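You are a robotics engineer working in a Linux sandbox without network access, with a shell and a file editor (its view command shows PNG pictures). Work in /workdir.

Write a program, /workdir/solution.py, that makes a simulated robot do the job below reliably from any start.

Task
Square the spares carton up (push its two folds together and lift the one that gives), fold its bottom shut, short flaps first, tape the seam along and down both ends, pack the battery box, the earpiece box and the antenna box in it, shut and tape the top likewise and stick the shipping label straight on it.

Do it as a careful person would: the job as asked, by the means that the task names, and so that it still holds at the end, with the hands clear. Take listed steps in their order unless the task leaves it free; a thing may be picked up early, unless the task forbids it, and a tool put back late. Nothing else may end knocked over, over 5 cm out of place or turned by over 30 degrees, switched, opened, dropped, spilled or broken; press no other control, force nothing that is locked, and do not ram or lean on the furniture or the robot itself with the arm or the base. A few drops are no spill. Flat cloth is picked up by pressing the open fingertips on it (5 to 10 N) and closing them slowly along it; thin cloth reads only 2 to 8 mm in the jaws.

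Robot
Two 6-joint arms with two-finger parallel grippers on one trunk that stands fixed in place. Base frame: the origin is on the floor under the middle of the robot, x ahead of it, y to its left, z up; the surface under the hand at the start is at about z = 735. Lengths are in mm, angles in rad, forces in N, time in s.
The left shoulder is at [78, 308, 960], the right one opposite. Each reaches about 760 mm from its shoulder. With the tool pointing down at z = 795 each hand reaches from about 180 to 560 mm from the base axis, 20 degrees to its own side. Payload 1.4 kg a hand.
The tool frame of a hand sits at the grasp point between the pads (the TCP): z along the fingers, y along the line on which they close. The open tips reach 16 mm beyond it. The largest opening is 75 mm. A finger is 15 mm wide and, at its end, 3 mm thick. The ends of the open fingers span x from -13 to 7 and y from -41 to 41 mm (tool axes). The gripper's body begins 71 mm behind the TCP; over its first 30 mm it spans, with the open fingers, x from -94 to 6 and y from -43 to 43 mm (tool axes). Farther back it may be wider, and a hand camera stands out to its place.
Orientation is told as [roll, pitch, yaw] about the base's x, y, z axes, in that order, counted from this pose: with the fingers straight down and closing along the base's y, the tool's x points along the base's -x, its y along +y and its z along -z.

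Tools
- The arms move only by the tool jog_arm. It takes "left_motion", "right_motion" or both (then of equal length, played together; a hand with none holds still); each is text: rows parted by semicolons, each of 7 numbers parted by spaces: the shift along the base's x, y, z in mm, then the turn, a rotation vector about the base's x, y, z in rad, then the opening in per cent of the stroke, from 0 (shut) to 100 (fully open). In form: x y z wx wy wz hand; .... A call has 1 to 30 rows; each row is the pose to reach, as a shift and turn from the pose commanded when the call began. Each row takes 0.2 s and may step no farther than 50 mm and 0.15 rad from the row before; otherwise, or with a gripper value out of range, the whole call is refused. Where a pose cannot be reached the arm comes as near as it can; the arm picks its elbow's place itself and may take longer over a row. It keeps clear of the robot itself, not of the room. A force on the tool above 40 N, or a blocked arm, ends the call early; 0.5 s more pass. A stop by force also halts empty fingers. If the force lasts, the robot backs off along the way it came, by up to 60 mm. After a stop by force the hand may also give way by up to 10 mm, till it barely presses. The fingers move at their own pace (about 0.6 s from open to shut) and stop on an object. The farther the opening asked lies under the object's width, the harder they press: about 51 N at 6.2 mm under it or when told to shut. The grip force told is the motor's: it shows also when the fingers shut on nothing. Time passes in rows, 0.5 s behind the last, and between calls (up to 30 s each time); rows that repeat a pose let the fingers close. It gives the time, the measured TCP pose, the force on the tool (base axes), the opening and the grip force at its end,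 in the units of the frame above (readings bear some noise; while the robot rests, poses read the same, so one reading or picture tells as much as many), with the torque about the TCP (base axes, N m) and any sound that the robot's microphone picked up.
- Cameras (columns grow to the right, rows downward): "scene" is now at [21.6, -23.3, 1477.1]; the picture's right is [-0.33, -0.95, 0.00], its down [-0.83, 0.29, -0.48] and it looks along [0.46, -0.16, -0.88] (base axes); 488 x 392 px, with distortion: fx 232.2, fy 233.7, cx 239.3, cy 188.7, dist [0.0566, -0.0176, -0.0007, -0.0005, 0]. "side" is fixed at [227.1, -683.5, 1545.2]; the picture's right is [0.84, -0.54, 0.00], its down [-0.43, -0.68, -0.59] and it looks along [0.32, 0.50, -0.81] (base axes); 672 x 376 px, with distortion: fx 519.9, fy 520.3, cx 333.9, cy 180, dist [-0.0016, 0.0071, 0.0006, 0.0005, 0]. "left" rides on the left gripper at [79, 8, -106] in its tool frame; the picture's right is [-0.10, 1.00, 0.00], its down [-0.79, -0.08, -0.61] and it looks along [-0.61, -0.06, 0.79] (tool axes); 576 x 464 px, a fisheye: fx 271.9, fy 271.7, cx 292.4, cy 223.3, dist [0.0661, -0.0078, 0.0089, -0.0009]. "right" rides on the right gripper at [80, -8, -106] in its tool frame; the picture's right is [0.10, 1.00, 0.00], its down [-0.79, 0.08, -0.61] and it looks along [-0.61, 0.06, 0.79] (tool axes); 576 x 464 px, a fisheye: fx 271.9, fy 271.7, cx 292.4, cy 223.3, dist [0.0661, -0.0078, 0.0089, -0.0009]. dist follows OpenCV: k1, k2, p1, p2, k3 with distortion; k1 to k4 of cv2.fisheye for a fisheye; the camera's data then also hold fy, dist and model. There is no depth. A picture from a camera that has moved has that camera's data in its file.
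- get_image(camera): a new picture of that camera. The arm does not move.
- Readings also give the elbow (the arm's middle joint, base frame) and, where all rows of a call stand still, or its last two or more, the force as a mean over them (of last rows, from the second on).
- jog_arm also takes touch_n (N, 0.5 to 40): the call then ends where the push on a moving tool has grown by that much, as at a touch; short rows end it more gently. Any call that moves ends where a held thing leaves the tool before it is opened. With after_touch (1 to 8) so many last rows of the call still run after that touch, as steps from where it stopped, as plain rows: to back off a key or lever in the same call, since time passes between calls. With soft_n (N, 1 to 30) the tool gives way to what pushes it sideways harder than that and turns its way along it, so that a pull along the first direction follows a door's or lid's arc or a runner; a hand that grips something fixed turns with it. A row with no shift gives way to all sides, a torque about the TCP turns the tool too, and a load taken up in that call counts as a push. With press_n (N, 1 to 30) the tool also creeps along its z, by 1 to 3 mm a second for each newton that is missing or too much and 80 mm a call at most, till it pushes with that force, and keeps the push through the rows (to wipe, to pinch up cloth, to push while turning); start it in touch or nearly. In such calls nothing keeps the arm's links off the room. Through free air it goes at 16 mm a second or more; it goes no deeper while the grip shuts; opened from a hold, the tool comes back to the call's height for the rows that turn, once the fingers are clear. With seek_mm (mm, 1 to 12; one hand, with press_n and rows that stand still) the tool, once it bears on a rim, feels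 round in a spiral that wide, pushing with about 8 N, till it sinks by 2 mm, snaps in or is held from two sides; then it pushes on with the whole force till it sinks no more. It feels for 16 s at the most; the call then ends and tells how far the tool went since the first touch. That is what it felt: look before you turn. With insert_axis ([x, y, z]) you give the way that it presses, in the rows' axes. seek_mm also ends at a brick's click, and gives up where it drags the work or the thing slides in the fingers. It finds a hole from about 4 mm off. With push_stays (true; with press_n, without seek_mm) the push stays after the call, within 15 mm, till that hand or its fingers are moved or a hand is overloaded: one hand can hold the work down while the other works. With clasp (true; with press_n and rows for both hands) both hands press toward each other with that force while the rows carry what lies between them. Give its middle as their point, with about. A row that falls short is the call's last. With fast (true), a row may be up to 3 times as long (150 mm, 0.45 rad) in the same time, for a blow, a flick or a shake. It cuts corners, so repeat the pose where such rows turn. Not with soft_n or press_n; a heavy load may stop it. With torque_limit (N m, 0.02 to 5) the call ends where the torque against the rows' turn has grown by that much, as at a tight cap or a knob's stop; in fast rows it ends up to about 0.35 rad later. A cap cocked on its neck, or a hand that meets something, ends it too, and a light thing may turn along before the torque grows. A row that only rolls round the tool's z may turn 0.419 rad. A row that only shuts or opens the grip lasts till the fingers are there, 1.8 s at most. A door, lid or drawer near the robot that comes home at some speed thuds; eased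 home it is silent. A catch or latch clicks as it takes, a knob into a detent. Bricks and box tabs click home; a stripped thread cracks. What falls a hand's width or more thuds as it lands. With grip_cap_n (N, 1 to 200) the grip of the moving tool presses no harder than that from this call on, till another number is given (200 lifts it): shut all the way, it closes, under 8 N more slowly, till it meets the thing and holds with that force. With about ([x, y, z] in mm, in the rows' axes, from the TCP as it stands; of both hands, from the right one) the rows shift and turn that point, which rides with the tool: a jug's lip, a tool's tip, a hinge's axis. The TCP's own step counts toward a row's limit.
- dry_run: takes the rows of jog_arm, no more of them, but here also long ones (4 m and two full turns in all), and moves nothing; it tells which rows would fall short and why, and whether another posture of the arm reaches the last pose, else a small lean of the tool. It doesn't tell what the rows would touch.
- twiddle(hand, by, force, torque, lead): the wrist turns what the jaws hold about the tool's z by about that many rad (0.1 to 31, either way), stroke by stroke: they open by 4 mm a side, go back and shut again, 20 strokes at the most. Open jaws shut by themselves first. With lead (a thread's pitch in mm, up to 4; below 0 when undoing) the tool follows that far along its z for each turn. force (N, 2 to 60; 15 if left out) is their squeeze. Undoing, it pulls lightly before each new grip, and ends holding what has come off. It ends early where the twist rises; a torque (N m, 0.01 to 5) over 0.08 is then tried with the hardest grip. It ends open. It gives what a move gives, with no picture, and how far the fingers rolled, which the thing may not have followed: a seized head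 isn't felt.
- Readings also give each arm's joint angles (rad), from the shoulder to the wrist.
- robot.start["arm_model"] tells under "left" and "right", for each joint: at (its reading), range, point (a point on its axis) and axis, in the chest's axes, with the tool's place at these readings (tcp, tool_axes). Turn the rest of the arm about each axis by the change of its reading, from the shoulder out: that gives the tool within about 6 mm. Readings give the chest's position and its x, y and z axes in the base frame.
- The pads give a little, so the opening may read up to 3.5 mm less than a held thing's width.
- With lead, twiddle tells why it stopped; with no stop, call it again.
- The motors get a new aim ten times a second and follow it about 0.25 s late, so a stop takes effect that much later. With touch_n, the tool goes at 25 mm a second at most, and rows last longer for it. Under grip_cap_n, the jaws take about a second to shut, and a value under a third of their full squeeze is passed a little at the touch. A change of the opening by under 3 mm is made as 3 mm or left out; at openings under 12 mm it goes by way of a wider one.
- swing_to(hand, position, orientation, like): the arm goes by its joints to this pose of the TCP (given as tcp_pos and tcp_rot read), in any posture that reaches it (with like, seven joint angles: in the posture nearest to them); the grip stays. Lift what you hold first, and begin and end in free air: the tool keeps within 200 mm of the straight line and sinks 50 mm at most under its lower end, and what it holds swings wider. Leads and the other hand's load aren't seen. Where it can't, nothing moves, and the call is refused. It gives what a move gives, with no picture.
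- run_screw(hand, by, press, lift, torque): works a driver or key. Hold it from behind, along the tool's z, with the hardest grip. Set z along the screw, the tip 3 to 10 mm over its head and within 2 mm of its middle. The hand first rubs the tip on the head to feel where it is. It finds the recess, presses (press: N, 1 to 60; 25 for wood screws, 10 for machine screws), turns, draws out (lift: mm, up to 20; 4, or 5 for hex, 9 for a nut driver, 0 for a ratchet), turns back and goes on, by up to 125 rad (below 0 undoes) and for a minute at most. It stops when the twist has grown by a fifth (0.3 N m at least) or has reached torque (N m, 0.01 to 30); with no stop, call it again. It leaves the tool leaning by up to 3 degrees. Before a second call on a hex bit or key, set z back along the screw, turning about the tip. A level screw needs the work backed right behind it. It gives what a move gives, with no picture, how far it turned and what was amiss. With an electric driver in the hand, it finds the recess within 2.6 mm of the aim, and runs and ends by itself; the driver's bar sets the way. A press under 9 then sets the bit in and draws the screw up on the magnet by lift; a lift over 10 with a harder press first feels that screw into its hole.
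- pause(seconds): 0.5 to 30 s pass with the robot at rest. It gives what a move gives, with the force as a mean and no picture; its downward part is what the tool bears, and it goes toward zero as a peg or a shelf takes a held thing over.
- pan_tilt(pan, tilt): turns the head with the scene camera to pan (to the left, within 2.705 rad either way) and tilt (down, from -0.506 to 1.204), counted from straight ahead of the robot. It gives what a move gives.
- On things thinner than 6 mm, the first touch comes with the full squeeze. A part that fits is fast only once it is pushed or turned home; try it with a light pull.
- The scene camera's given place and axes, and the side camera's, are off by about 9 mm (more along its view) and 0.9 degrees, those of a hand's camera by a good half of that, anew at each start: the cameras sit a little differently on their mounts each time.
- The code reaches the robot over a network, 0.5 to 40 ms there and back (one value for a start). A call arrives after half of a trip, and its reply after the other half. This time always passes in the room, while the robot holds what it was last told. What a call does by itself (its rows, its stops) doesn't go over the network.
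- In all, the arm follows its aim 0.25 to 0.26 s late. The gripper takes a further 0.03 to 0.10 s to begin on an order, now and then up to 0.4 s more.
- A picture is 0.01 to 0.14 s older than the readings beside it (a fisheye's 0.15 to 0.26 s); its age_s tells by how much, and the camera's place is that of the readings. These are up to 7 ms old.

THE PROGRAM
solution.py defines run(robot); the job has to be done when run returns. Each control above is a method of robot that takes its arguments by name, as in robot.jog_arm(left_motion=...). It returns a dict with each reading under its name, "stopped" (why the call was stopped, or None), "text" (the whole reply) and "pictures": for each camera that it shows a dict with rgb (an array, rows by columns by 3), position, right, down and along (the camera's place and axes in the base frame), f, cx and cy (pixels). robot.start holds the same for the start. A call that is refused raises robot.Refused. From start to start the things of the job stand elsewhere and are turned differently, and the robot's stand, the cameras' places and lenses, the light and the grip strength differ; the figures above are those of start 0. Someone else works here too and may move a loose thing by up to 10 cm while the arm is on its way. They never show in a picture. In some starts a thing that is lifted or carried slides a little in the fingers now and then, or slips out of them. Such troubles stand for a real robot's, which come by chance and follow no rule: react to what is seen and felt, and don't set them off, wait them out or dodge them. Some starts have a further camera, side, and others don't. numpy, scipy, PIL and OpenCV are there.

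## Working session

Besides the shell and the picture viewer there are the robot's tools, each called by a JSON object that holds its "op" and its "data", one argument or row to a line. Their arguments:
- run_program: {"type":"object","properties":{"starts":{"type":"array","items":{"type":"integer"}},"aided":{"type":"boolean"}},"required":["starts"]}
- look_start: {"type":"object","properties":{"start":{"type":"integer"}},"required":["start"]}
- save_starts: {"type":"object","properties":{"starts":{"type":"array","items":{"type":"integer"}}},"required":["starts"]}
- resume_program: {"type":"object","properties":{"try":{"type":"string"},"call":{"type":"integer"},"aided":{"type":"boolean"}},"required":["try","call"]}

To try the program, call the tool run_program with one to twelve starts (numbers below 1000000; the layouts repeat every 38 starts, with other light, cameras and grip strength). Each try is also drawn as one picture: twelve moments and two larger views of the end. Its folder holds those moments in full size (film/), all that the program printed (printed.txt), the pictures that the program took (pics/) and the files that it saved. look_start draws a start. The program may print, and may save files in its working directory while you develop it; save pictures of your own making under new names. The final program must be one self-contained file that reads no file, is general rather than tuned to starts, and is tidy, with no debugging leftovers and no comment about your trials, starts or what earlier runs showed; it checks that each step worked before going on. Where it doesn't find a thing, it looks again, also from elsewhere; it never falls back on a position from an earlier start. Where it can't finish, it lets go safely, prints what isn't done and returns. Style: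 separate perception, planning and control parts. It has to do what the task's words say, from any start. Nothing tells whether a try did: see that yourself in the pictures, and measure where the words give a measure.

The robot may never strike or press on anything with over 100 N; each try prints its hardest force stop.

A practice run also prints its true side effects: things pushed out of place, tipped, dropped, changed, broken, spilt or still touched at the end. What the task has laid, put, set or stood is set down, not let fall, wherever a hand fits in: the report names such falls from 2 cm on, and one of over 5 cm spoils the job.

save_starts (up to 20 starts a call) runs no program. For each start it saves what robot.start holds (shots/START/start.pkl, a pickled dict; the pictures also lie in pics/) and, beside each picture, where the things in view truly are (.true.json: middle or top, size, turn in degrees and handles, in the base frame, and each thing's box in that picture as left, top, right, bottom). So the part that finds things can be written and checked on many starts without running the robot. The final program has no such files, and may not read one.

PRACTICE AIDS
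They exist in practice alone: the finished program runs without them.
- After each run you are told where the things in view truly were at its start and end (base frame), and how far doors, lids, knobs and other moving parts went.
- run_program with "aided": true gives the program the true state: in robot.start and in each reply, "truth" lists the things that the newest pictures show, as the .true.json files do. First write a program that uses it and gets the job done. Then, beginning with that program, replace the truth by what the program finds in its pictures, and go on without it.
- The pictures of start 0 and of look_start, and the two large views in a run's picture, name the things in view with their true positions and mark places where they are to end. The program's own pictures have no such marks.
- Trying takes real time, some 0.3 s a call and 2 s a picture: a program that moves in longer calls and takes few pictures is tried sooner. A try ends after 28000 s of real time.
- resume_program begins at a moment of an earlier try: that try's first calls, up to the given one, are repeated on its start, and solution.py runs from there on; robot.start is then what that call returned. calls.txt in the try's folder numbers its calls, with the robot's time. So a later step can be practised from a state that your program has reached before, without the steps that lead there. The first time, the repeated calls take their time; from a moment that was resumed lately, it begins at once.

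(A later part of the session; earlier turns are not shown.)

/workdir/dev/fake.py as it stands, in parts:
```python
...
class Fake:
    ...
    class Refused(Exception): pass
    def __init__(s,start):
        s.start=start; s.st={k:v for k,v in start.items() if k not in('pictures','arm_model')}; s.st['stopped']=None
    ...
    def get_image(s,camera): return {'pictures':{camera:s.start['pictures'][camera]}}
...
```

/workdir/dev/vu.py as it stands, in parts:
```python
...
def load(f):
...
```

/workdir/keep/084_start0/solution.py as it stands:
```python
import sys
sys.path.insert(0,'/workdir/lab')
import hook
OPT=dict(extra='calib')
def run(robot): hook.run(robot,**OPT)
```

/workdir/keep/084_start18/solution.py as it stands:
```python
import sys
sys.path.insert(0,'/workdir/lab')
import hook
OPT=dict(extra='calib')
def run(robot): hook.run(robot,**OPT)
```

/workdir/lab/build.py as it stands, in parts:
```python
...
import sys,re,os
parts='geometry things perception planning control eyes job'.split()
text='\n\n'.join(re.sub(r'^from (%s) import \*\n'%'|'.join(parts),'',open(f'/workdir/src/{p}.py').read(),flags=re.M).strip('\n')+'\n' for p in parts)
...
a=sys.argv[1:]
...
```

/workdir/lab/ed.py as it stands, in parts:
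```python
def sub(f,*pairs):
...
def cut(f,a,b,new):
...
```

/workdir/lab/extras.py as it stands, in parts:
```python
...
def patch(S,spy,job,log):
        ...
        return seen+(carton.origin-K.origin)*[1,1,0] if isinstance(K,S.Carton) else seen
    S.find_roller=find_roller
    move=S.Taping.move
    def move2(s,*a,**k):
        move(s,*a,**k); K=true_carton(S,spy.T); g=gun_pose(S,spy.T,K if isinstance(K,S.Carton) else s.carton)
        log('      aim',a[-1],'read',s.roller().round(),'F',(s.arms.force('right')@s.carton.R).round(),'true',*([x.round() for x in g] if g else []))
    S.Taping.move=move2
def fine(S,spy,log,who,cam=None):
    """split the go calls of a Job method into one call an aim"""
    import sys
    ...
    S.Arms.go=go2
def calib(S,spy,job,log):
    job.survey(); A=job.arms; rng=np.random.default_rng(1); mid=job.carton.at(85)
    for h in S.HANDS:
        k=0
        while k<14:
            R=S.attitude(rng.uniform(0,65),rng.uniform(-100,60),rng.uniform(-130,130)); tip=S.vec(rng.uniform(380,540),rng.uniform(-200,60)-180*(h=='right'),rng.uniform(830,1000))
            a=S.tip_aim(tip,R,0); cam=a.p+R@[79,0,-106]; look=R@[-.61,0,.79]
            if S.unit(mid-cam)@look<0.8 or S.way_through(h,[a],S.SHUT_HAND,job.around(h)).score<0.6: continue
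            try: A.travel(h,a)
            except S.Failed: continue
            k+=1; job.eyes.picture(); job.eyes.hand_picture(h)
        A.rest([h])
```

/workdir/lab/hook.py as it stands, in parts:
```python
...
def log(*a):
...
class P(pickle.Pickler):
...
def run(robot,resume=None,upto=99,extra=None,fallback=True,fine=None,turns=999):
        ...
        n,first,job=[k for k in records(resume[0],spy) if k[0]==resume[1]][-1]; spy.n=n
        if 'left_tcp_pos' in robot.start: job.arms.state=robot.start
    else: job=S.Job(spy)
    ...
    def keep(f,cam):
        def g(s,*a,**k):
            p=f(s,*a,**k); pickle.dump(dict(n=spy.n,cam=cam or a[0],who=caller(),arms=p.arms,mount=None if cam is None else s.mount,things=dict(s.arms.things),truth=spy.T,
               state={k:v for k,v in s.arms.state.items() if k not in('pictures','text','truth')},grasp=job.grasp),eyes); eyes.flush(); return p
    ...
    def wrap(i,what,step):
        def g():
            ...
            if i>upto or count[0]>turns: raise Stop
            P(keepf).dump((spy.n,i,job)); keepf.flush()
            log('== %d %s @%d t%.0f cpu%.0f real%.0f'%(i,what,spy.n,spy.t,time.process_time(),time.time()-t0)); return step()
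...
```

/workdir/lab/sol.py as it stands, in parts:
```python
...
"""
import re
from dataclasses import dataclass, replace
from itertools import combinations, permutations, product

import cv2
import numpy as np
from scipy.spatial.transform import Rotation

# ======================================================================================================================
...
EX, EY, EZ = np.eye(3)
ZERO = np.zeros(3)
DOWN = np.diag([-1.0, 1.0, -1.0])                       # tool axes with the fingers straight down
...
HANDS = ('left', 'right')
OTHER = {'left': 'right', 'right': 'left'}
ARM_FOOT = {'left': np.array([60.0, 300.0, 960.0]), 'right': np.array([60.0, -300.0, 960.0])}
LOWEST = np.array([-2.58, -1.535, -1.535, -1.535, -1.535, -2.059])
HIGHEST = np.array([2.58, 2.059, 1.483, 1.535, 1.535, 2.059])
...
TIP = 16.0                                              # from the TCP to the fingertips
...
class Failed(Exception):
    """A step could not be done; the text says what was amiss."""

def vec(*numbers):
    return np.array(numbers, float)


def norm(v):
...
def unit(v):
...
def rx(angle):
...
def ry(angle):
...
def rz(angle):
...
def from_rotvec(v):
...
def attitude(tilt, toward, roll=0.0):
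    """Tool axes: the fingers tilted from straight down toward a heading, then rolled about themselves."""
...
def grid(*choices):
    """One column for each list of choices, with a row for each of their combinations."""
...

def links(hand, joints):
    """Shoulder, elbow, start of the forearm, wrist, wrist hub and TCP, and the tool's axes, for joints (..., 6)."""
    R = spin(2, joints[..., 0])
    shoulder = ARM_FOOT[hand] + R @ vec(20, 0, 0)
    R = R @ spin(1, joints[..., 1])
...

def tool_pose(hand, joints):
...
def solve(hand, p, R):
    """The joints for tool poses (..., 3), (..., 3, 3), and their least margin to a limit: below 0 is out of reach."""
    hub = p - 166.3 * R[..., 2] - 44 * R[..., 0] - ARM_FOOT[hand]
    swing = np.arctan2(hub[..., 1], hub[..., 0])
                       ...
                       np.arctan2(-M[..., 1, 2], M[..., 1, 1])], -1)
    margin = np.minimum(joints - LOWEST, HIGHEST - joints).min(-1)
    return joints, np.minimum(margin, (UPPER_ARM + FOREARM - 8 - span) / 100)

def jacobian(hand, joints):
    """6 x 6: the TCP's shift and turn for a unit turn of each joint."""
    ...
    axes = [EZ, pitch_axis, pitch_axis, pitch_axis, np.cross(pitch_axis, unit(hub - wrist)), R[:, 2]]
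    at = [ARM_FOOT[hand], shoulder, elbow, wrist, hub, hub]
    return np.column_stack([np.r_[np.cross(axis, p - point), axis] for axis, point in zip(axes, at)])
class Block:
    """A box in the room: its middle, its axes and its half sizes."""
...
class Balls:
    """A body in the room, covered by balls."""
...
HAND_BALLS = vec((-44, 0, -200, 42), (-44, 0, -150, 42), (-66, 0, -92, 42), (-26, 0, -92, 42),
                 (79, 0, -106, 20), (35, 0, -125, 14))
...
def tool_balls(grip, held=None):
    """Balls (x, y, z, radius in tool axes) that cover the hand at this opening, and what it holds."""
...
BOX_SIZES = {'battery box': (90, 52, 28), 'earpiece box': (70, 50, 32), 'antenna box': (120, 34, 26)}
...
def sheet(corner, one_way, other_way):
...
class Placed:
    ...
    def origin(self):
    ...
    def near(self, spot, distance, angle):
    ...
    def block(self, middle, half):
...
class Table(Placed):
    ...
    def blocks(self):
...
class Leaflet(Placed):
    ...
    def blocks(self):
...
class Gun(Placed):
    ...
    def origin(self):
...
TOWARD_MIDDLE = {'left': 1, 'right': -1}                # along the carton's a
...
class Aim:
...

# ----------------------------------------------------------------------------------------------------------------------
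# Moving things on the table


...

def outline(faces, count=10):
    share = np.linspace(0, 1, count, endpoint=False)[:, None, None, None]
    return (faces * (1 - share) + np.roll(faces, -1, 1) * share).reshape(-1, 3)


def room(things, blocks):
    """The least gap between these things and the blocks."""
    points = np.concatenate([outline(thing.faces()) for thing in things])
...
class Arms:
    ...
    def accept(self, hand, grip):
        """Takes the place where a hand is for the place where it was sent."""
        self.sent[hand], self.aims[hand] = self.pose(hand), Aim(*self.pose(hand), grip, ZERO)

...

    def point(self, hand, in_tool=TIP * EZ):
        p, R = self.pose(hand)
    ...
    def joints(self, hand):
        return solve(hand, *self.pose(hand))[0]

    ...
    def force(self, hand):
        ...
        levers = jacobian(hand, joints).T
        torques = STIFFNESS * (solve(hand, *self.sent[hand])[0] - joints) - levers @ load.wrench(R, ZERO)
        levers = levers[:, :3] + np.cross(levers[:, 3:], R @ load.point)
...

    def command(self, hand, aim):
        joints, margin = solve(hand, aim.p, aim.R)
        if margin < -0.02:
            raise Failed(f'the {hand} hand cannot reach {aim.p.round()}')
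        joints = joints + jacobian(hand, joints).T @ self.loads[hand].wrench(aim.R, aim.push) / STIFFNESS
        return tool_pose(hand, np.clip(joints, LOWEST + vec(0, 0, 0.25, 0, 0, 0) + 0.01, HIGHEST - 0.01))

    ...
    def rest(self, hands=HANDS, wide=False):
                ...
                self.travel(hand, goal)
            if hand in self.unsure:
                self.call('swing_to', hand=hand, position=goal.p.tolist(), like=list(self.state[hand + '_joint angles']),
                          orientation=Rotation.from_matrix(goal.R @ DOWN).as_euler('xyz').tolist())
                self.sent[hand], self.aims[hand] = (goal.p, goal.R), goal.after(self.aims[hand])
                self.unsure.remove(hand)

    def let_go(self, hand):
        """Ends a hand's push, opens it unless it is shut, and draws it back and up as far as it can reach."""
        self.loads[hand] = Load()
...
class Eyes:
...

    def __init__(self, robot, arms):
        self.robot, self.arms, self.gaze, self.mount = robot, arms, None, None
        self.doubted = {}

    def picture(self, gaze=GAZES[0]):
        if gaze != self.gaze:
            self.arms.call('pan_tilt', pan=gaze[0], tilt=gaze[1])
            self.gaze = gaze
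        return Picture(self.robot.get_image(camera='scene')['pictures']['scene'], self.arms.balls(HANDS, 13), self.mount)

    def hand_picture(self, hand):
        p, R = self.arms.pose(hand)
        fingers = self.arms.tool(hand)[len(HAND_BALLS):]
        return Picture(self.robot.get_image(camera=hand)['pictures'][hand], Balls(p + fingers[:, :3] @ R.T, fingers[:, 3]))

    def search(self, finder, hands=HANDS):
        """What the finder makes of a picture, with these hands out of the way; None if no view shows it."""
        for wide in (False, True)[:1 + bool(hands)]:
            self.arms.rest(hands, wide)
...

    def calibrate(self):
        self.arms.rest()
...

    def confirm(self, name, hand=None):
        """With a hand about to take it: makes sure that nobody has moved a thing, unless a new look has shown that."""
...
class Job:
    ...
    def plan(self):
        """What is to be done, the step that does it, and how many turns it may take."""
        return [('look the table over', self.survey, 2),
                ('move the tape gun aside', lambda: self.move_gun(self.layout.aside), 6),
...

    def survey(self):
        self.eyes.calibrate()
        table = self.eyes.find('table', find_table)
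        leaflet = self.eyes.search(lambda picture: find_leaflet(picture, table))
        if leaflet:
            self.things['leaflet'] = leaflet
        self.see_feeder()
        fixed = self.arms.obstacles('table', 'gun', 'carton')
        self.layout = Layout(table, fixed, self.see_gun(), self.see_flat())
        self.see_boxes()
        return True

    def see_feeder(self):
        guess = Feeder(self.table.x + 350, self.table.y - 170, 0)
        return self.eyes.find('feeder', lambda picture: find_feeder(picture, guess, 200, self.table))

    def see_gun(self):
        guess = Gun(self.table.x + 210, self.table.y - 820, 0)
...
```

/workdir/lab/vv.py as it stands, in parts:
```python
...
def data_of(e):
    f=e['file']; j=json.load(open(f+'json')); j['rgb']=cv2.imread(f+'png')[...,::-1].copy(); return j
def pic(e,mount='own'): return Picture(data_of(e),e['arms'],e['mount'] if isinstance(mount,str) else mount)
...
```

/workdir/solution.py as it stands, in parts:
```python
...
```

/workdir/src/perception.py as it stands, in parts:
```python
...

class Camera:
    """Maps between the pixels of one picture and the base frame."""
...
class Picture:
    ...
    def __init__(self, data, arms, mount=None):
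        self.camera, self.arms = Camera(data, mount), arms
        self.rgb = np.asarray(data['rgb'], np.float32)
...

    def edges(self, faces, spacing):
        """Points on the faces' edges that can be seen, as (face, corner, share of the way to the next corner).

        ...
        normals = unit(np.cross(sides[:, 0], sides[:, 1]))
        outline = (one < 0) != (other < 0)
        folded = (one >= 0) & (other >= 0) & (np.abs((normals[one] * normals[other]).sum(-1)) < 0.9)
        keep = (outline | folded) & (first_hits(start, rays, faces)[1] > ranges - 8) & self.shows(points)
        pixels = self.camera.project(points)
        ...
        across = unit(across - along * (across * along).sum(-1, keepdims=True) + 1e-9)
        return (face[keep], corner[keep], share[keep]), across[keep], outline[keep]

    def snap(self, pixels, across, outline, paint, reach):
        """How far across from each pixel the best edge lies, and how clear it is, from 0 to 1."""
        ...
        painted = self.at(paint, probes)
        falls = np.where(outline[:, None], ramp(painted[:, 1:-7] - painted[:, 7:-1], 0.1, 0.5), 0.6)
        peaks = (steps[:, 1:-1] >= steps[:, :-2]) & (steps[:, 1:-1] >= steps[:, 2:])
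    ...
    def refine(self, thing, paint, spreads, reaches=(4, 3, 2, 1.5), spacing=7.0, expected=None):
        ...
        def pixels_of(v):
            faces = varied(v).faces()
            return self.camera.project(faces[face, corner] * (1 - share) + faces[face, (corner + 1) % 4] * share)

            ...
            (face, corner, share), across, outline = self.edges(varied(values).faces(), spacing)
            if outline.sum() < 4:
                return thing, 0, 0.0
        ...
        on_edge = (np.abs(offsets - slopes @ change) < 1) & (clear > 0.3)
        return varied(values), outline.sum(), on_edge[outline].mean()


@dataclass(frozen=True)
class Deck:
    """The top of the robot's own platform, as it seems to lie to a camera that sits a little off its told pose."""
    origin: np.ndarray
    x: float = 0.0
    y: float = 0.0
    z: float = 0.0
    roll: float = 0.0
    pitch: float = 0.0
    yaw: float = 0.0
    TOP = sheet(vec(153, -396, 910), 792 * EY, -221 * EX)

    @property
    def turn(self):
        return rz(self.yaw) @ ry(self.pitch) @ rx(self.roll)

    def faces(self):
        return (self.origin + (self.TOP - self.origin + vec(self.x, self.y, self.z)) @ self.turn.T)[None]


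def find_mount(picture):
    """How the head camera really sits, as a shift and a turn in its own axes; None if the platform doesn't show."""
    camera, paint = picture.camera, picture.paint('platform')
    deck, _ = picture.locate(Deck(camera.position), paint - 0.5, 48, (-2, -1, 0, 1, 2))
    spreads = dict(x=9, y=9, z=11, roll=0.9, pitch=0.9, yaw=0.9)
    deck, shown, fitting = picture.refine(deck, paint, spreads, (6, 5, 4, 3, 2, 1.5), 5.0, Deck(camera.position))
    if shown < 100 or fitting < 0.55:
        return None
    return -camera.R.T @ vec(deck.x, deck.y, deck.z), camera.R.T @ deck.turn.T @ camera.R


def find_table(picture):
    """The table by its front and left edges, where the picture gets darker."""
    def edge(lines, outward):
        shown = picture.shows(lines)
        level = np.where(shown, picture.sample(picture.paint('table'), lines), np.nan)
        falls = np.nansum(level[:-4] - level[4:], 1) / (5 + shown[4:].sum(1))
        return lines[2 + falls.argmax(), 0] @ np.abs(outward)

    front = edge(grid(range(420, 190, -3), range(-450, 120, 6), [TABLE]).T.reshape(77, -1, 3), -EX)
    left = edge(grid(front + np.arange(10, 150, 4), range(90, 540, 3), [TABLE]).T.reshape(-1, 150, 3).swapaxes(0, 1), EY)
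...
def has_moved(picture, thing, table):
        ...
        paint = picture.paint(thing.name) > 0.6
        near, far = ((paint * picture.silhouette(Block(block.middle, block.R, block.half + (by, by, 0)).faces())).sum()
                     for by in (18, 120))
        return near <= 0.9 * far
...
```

```bash
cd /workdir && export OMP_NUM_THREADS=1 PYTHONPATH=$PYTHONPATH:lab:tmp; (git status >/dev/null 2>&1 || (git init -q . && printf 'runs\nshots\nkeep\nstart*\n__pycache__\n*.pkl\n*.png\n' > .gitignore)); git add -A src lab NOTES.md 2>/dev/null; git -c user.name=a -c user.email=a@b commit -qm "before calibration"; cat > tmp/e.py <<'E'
from ed import *
sub('geometry',
'''def vec(*numbers):''','''@dataclass(frozen=True)
class Flaw:
    """How an arm differs from what its motors read: by an angle in each joint, and by a shift as a whole."""
    angles: np.ndarray
    shift: np.ndarray


FLAWS = dict.fromkeys(HANDS, Flaw(np.zeros(6), ZERO))   # as far as they have been measured


def vec(*numbers):''',
'shoulder = ARM_FOOT[hand] + R @ vec(20, 0, 0)','shoulder = ARM_FOOT[hand] + FLAWS[hand].shift + R @ vec(20, 0, 0)',
'- 44 * R[..., 0] - ARM_FOOT[hand]','- 44 * R[..., 0] - ARM_FOOT[hand] - FLAWS[hand].shift',
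'''    margin = np.minimum(joints - LOWEST, HIGHEST - joints).min(-1)''','''    motors = joints - FLAWS[hand].angles
    margin = np.minimum(motors - LOWEST, HIGHEST - motors).min(-1)''',
'at = [ARM_FOOT[hand], shoulder','at = [ARM_FOOT[hand] + FLAWS[hand].shift, shoulder',
'''def jacobian(hand, joints):''','''def true_joints(hand, p, R):
    """Where the joints really are when this tool pose is read."""
    return solve(hand, p + FLAWS[hand].shift, R)[0] + FLAWS[hand].angles


def jacobian(hand, joints):''')
cut('control','        self.sent[hand], self.aims[hand] = self.pose(hand), Aim','    def point(','''        self.sent[hand], self.aims[hand] = self.reading(hand), Aim(*self.pose(hand), grip, ZERO)

    def reading(self, hand):
        turn = Rotation.from_euler('xyz', self.state[hand + '_tcp_rot']).as_matrix()
        return vec(*self.state[hand + '_tcp_pos']), turn @ DOWN

    def pose(self, hand):
        return tool_pose(hand, self.joints(hand))

''')
sub('control','return solve(hand, *self.pose(hand))[0]','return true_joints(hand, *self.reading(hand))',
'(solve(hand, *self.sent[hand])[0] - joints)','(true_joints(hand, *self.sent[hand]) - joints)',
'''    def command(self, hand, aim):
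''','''    def command(self, hand, aim):
        """The pose to send for an aim."""
''',
'''        return tool_pose(hand, np.clip(joints, LOWEST + vec(0, 0, 0.25, 0, 0, 0) + 0.01, HIGHEST - 0.01))''',
'''        motors = np.clip(joints - FLAWS[hand].angles, LOWEST + vec(0, 0, 0.25, 0, 0, 0) + 0.01, HIGHEST - 0.01)
        p, R = tool_pose(hand, motors)
        return p - FLAWS[hand].shift, R''')
cut('control','            if hand in self.unsure:','    def let_go','''            if hand in self.unsure:
                p, R = self.command(hand, self.aims[hand])
                self.call('swing_to', hand=hand, position=p.tolist(), like=list(self.state[hand + '_joint angles']),
                          orientation=Rotation.from_matrix(R @ DOWN).as_euler('xyz').tolist())
                self.sent[hand] = p, R
                self.unsure.remove(hand)

''')
cut('perception','@dataclass(frozen=True)\nclass Deck','def find_table','''@dataclass(frozen=True)
class Seeming:
    """Faces as they seem to lie to a camera that sits off its told pose, which is at the origin."""
    shape: np.ndarray
    origin: np.ndarray
    x: float = 0.0
    y: float = 0.0
    z: float = 0.0
    roll: float = 0.0
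    pitch: float = 0.0
    yaw: float = 0.0

    @property
    def turn(self):
        return rz(self.yaw) @ ry(self.pitch) @ rx(self.roll)

    def faces(self):
        return self.origin + (self.shape - self.origin + vec(self.x, self.y, self.z)) @ self.turn.T


def find_mount(picture):
    """How the head camera really sits, as a shift and a turn in its own axes; None if the platform doesn't show."""
    camera, paint = picture.camera, picture.paint('platform')
    told = Seeming(sheet(vec(153, -396, 910), 792 * EY, -221 * EX)[None], camera.position)
    deck, _ = picture.locate(told, paint - 0.5, 48, (-2, -1, 0, 1, 2))
    spreads = dict(x=9, y=9, z=11, roll=0.9, pitch=0.9, yaw=0.9)
    deck, shown, fitting = picture.refine(deck, paint, spreads, (6, 5, 4, 3, 2, 1.5), 5.0, told)
    if shown < 100 or fitting < 0.55:
        return None
    return -camera.R.T @ vec(deck.x, deck.y, deck.z), camera.R.T @ deck.turn.T @ camera.R


def carried(data, read, true):
    """A hand camera's data, for the hand's true pose in place of the one that was read."""
    turn = true[1] @ read[1].T
    axes = {axis: turn @ data[axis] for axis in ('right', 'down', 'along')}
    return {**data, **axes, 'position': true[0] + turn @ (data['position'] - read[0])}


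def trace_flat(picture, flat):
    """Points of the flat carton's outline, the pixels where they show and the way across it there; or None.

    The camera may be turned far from its told pose.
    """
    camera, brown, best = picture.camera, picture.paint('brown'), ZERO
    (block,), told = flat.blocks(), Seeming(flat.faces(), camera.position)
    for step, width in ((2.5, 12), (0.8, 5)):
        angles = best + grid(*[np.arange(-6, 7) * step] * 3).T
        turns = np.swapaxes(rz(angles[:, 2]) @ ry(angles[:, 1]) @ rx(angles[:, 0]), 1, 2)
        inner, outer = (camera.position + (outline(block.grown(by).faces()[5:], 24) - camera.position) @ turns
                        for by in (-width, width))
        falls = (picture.sample(brown, inner) - picture.sample(brown, outer)) * picture.shows(outer)
        best = angles[falls.sum(1).argmax()]
    spreads = dict(x=15, y=15, z=15, roll=4, pitch=4, yaw=4)
    seen, shown, fitting = picture.refine(replace(told, roll=best[0], pitch=best[1], yaw=best[2]), brown, spreads,
                                          (14, 10, 8, 6, 4, 3, 2), 6.0)
    if shown < 100 or fitting < 0.45:
        return None
    marks, across, outside = picture.edges(seen.faces(), 6.0)
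    pixels = camera.project(marked(seen.faces(), marks))
    offsets, clear = picture.snap(pixels, across, outside, brown, 3)
    kept = outside & (clear > 0.5)
    return marked(told.shape, marks)[kept], (pixels + offsets[:, None] * across)[kept], across[kept]


def find_fingertip(pictures, expected):
    """The pixel of a finger's apex: the finger is dark in all pictures, and what lies behind it is not."""
    offsets = np.dstack(np.meshgrid(*[np.arange(-32, 32, 0.25)] * 2))
    patches = [picture.at(picture.rgb.max(-1), expected + offsets) for picture in pictures]
    patch = np.percentile(patches, 70, 0)
    dark = (patch < np.percentile(patch, (3, 70)).mean()).astype(np.uint8)
    parts = cv2.connectedComponents(cv2.morphologyEx(dark, cv2.MORPH_OPEN, np.ones((9, 9))))[1]
    finger = offsets[parts == 1 + np.bincount(parts[-1], minlength=2)[1:].argmax()]
    top = finger[finger[:, 1] < finger[:, 1].min(initial=32) + 4]
    return expected + top.mean(0) if len(top) and np.ptp(top[:, 0]) < 12 else None


def fit_arm(hand, views, flat):
    """An arm's flaw and its camera's mount, from views (picture, tool pose as read) of the flat carton; or None."""
    traces = [(picture.data, read, trace) for picture, read in views if (trace := trace_flat(picture, flat))]
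    first, (p, R) = views[0]
    apexes = p + vec((5, -39.5, 15.5), (5, 39.5, 15.5)) @ R.T
    tips = [find_fingertip([picture for picture, _ in views], pixel) for pixel in first.camera.project(apexes)]
    spreads = np.r_[np.radians((2, 2, 3, 5, 4, 5)), [8] * 3, 3.2, 3.2, 5.5, np.radians([0.35] * 3)]

    def named(values):
        angles, shift, place, turn = np.split(values * spreads, (6, 9, 12))
        return Flaw(angles, shift), (place, from_rotvec(turn))

    def misses(values):
        flaw, mount = named(values)
        parts = []
        for data, read, (points, pixels, across) in traces:
            p, R = tool_pose(hand, solve(hand, *read)[0] + flaw.angles)
            camera = Camera(carried(data, read, (p + flaw.shift, R)), mount)
            parts.append(((camera.project(points) - pixels) * across).sum(-1))
        return np.concatenate(parts)

    def all_misses(values):
        pixels = Camera(first.data, named(values)[1]).project(apexes)
        return np.concatenate([misses(values) / 9, values] + [a - b for a, b in zip(pixels, tips) if b is not None])

    if len(traces) < 5:
        return None
    best = least_squares(all_misses, np.zeros(len(spreads))).x
    return named(best) if misses(best).std() < 3 else None


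''')
sub('geometry','import numpy as np\n','import numpy as np\nfrom scipy.optimize import least_squares\n',
'''    def faces(self):
        """The six''','''    def grown(self, by):
        """The block with its upright sides set farther out."""
        return Block(self.middle, self.R, self.half + (by, by, 0))

    def faces(self):
        """The six''',
'''def links(hand''','''def outline(faces, count=10):
    """Points on the edges of faces."""
    share = np.linspace(0, 1, count, endpoint=False)[:, None, None, None]
    return (faces * (1 - share) + np.roll(faces, -1, 1) * share).reshape(-1, 3)


def links(hand''')
cut('planning','def outline(','def room(things','')
s=open('/workdir/src/perception.py').read()
i,j=s.index('    def edges('),s.index('@dataclass(frozen=True)\nclass Seeming')
import re
body=s[i:j]
body=body.replace('outline = (one','outside = (one').replace('(outline | folded)','(outside | folded)').replace('outline[keep]','outside[keep]').replace('across, outline','across, outside').replace('outline[:, None]','outside[:, None]').replace('outline.sum()','outside.sum()').replace('[outline]','[outside]')
open('/workdir/src/perception.py','w').write(s[:i]+body+s[j:])
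sub('perception','class Camera:','''def marked(faces, marks):
    """The points on faces' edges that marks stand for: each a face, a corner and a share of the way to the next."""
    face, corner, share = marks
    return faces[face, corner] * (1 - share) + faces[face, (corner + 1) % 4] * share


class Camera:''',
'self.camera, self.arms = Camera(data, mount), arms','self.data, self.camera, self.arms = data, Camera(data, mount), arms',
'''Points on the faces' edges that can be seen, as (face, corner, share of the way to the next corner).''','''Marks on the faces' edges, where these can be seen.''',
'''        (face, corner, share), across, outside = self.edges(faces, 7.0)
        if not len(face):
            return 0.0
        pixels = self.camera.project(faces[face, corner] * (1 - share) + faces[face, (corner + 1) % 4] * share)
        clear = self.snap(pixels, across, outside, paint, 1.0)[1]''','''        marks, across, outside = self.edges(faces, 7.0)
        if not len(across):
            return 0.0
        clear = self.snap(self.camera.project(marked(faces, marks)), across, outside, paint, 1.0)[1]''',
'''            faces = varied(v).faces()
            return self.camera.project(faces[face, corner] * (1 - share) + faces[face, (corner + 1) % 4] * share)''','''            return self.camera.project(marked(varied(v).faces(), marks))''',
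'(face, corner, share), across, outside = self.edges(varied','marks, across, outside = self.edges(varied',
'''        near, far = ((paint * picture.silhouette(Block(block.middle, block.R, block.half + (by, by, 0)).faces())).sum()
                     for by in (18, 120))''','''        near, far = ((paint * picture.silhouette(block.grown(by).faces())).sum() for by in (18, 120))''')
cut('eyes','    def __init__','    def search','''    def __init__(self, robot, arms):
        self.robot, self.arms, self.gaze = robot, arms, None
        self.mounts, self.doubted = {}, {}

    def picture(self, gaze=GAZES[0]):
        if gaze != self.gaze:
            self.arms.call('pan_tilt', pan=gaze[0], tilt=gaze[1])
            self.gaze = gaze
        data = self.robot.get_image(camera='scene')['pictures']['scene']
        return Picture(data, self.arms.balls(HANDS, 13), self.mounts.get('scene'))

    def hand_picture(self, hand):
        p, R = self.arms.pose(hand)
        data = carried(self.robot.get_image(camera=hand)['pictures'][hand], self.arms.reading(hand), (p, R))
        fingers = self.arms.tool(hand)[len(HAND_BALLS):]
        return Picture(data, Balls(p + fingers[:, :3] @ R.T, fingers[:, 3]), self.mounts.get(hand))

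''')
cut('eyes','    def calibrate','    def confirm','''    def calibrate_head(self):
        self.arms.rest()
        mounts = [mount for mount in (find_mount(self.picture(gaze)) for gaze in GAZES[::-1]) if mount]
        if mounts:
            shifts, turns = zip(*mounts)
            self.mounts['scene'] = np.mean(shifts, 0), Rotation.from_matrix(turns).mean().as_matrix()

    def calibrate_arm(self, hand, see_flat):
        """Measures how an arm differs from its readings, by views of the flat carton from its hand."""
        arms, flat, views = self.arms, see_flat(), []
        for aim in viewing_aims(hand, flat, arms.obstacles() + [arms.balls([OTHER[hand]], 15)]):
            with suppress(Failed):
                arms.travel(hand, aim)
                views.append((self.hand_picture(hand), arms.reading(hand)))
        if not see_flat().near(flat, 5, 1.5):
            raise Failed('the carton was moved')
        found = fit_arm(hand, views, flat) if views else None
        if found is None:
            raise Failed(f'the {hand} arm could not be measured')
        FLAWS[hand], self.mounts[hand] = found
        arms.aims[hand] = Aim(*arms.pose(hand)).after(arms.aims[hand])

''')
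sub('geometry','import re\n','import re\nfrom contextlib import suppress\n')
sub('planning','''# ----------------------------------------------------------------------------------------------------------------------
# Moving things on the table
''','''def viewing_aims(hand, flat, obstacles, count=10):
    """Poses over the work, as unlike as can be, from which a hand's camera sees the flat carton."""
    random, side = np.random.default_rng(0), TOWARD_MIDDLE[hand]
    R = attitude(*random.uniform((0, -80 - 30 * side, -180), (70, 80 - 30 * side, 180), (6000, 3)).T)
    p = random.uniform((330, -350 + 130 * side, 840), (560, 50 + 130 * side, 1040), (6000, 3)) - TIP * R[..., 2]
    rays = unit(outline(flat.blocks()[0].faces()[5:], 4) - (p + R @ vec(79, 0, -106))[:, None]) @ R
    shown = ((rays @ vec(-0.5, 0, 0.87) > 0.66) & (rays @ vec(0.6, 0, 0.8) > 0)).mean(1)
    good = (ease(hand, p[:, None], R[:, None], tool_balls(100), obstacles) > 0.8) * shown
    kept = np.argsort(-good)[:min(150, np.count_nonzero(good))]
    joints, picks = solve(hand, p[kept], R[kept])[0] * vec(2, 2, 2, 1, 1, 0.7), [0]
    while len(picks) < count:
        picks.append(norm(joints[:, None] - joints[picks]).min(1).argmax())
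    return [Aim(p[kept[i]], R[kept[i]], 100) for i in sorted(picks, key=lambda i: joints[i, 5])]


# ----------------------------------------------------------------------------------------------------------------------
# Moving things on the table
''')
cut('job','    def survey','    def see_feeder','''    def survey(self):
        if 'scene' not in self.eyes.mounts:
            self.eyes.calibrate_head()
        table = self.eyes.find('table', find_table)
        leaflet = self.eyes.search(lambda picture: find_leaflet(picture, table))
        if leaflet:
            self.things['leaflet'] = leaflet
        self.see_feeder()
        for hand in HANDS:
            if hand not in self.eyes.mounts:
                self.eyes.calibrate_arm(hand, self.see_flat)
        fixed = self.arms.obstacles('table', 'gun', 'carton', *BOX_SIZES)
        self.layout = Layout(table, fixed, self.see_gun(), self.see_flat())
        self.see_boxes()
        return True

''')
sub('job',"self.survey, 2)","self.survey, 4)")
sub('/workdir/lab/hook.py',"mount=None if cam is None else s.mount,","mount=s.mounts.get(cam or a[0]),flaws=dict(S.FLAWS),data={k:v for k,v in p.data.items() if k!='rgb'},",
"            P(keepf).dump","            job.flaws=dict(S.FLAWS); P(keepf).dump",
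"        if 'left_tcp_pos' in","        S.FLAWS.update(getattr(job,'flaws',{}))\n        if not hasattr(job.eyes,'mounts'): job.eyes.mounts={'scene':job.eyes.mount}\n        if 'left_tcp_pos' in")
sub('/workdir/lab/vv.py',"j=json.load(open(f+'json'));","j=dict(e.get('data') or json.load(open(f+'json'))); FLAWS.update(e.get('flaws',{}));")
cut('/workdir/lab/extras.py','def calib(',None,'''def calib(S,spy,job,log):
    """survey, then touches on the flat carton"""
    job.survey(); A=job.arms; flat=job.carton
    for h in S.HANDS:
        out=[]; sg=S.TOWARD_MIDDLE[h]
        for tilt,hd,roll in((0,0,0),(20,0,90*sg),(35,-85*sg,0),(40,0,0),(55,-30*sg,0),(55,-50*sg,80*sg),(30,-40*sg,-90*sg)):
            R=S.attitude(tilt,hd,roll)
            for l in (0,60,120,-60):
                tip=flat.at(85-sg*(130-l),-30*(l!=0),10)
                if S.way_through(h,[S.tip_aim(tip+35*S.EZ,R),S.tip_aim(tip,R)],S.SHUT_HAND,S.lowered(job.around(h,'carton'),8)).score>0.1: break
            else: continue
            try:
                A.loads[h]=S.FINGERTIPS; A.travel(h,S.tip_aim(tip+35*S.EZ,R,0)); A.go(step=10,**{h:[S.tip_aim(tip,R),S.Aim(push=-5*S.EZ),S.Aim()]})
                p,R0=A.reading(h); out.append('t%d %.0f(%.0f)'%(tilt,A.point(h)[2]-735,(p+16*R0[:,2])[2]-735))
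                A.go(**{h:S.tip_aim(tip+35*S.EZ,R,0,S.ZERO)})
            except S.Failed as e: log(e)
        print(h[0],*out); A.rest([h])
''')
sub('/workdir/lab/extras.py','    S.find_roller=find_roller\n','''    S.find_roller=find_roller
    fit=S.fit_arm
    def fit2(h,views,flat):
        r=fit(h,views,flat)
        if r: log('   FLAW',h,len(views),np.degrees(r[0].angles),r[0].shift,r[1][0])
        return r
    S.fit_arm=fit2
''')
E
python3 tmp/e.py && python3 lab/build.py dev "extra='calib'" && cat lab/fake.py | head -30
```

```text
2443 lines; 17 long
"""offline smoke test of the first steps"""
import sys,os,pickle,json,glob
sys.path.insert(0,'/workdir/lab')
import hook; from hook import S,np
class Fake:
    class Refused(Exception): pass
    def __init__(s,start):
        s.start=start; s.st={k:v for k,v in start.items() if k not in('pictures','arm_model')}; s.st['stopped']=None
    def put(s,h,p,R):
        s.st[h+'_tcp_pos']=list(p); s.st[h+'_tcp_rot']=list(S.Rotation.from_matrix(R).as_euler('xyz'))
    def jog_arm(s,**kw):
        s.st=dict(s.st)
        for h in S.HANDS:
            if h+'_motion' not in kw: continue
            rows=np.array([[float(x) for x in r.split()] for r in kw[h+'_motion'].split(';')]); prev=np.zeros(7); assert len(rows)<=30
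            for r in rows:
                assert S.norm(r[:3]-prev[:3])<=50.01 and S.norm(S.rotvec(S.from_rotvec(r[3:6])@S.from_rotvec(prev[3:6]).T))<=0.1501,'step'
                prev=r
            s.put(h,np.array(s.st[h+'_tcp_pos'])+r[:3],S.from_rotvec(r[3:6])@S.Rotation.from_euler('xyz',s.st[h+'_tcp_rot']).as_matrix()); s.st[h+'_width']=max(r[6]*.749,getattr(s,'w',{}).get(h,0))
        s.st['t']+=0.2*len(rows)+0.5
        return s.st
    def swing_to(s,hand,position,orientation,like): s.st=dict(s.st); s.st[hand+'_tcp_pos']=position; s.st[hand+'_tcp_rot']=orientation; return s.st
    def get_image(s,camera): return {'pictures':{camera:s.start['pictures'][camera]}}
    def pause(s,**kw): return s.st
    def pan_tilt(s,**kw): return s.st
def start(i):
    st=pickle.load(open(f'/workdir/shots/{i}/start.pkl','rb'))
    st['truth']=[t for f in glob.glob(f'/workdir/shots/{i}/pics/*.true.json') for t in json.load(open(f))['things']]
    os.makedirs('/tmp/fk',exist_ok=True); os.chdir('/tmp/fk'); os.system('rm -f /tmp/fk/*'); return st
if __name__=='__main__': hook.run(Fake(start(sys.argv[1])),upto=int(sys.argv[2])); print(open('log.txt').read()[-3000:])bash: git: command not found
bash: git: command not found
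```

```bash
cd /workdir && export OMP_NUM_THREADS=1 PYTHONPATH=$PYTHONPATH:lab:tmp; rm -f .gitignore; mkdir -p keep/src_hist; cat >> lab/build.py <<'E'
import time,shutil
if a: shutil.copy('/workdir/lab/sol.py','/workdir/keep/src_hist/%s.py'%time.strftime('%d_%H%M%S'))
E
python3 - <<'E'
from vv import *
import time
for r in('84/0','84/18'):
  E=eyes(r); e=E[21]; th=e['things']
  for h in HANDS:
    t=time.time(); A=viewing_aims(h,th['carton'],[b for x in th.values() for b in x.blocks()]); print(h,time.time()-t)
    if r=='84/0': print(np.array([np.r_[a.p,solve(h,a.p,a.R)[0]] for a in A]))
E
```

```text
left 0.07013154029846191
[[ 489.    44.3  853.4   -0.2    1.2   -0.4    1.1    1.2   -1.7]
 [ 365.2  107.8  863.4   -0.2    0.3    0.9   -0.4    0.8   -0.9]
 [ 333.7   10.4 1004.1   -0.7    0.2   -0.     0.9    0.2   -0.4]
 [ 368.2  136.9  863.3   -0.     0.8    0.3    0.8    1.2   -0.4]
 [ 380.   151.6 1037.8   -0.2   -0.2    0.5    0.5    0.5   -0. ]
 [ 359.1 -103.9  978.5   -1.1    0.6   -0.4    0.8   -0.6    0.5]
 [ 354.6  155.4  985.1   -0.5   -0.6    1.2   -0.2    0.2    1.2]
 [ 487.3   66.6  866.2   -0.4    0.9   -0.6    1.2    0.4    1.4]
 [ 421.1  -20.3  900.4   -0.7    0.3    0.6   -0.2    0.4    1.7]
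 [ 549.3  188.9 1021.5   -0.     0.3    0.1    0.5    0.9    1.7]]
right 0.08743596076965332
[[ 325.6 -295.2  961.1    0.5   -0.4    0.9    0.7    0.6   -1.8]
 [ 334.9 -388.   964.    -0.4   -0.5    0.9    0.6   -0.4   -1.8]
 [ 386.8  -74.1  957.1    1.     0.4    0.2    0.9    0.9   -1.6]
 [ 478.9 -341.3  930.7   -0.     0.5   -0.2    1.1   -0.    -1.2]
 [ 324.6 -457.2  896.    -1.     0.6    0.2    1.2   -1.1   -1. ]
 [ 347.2 -203.3  918.8    0.4   -0.3    0.9    0.3    0.3    0.8]
 [ 337.5 -212.4  976.7    0.3    0.     0.2    1.2    0.2    1.2]
 [ 332.  -464.1  953.8   -1.1    0.2    0.7    0.6   -1.     1.4]
 [ 488.9 -341.9 1042.9   -0.3    0.3   -0.3    1.2   -0.4    1.5]
 [ 323.1 -304.  1033.1   -0.4   -0.5    0.6    1.    -0.3    1.7]]
left 0.06795024871826172
right 0.08638572692871094
```

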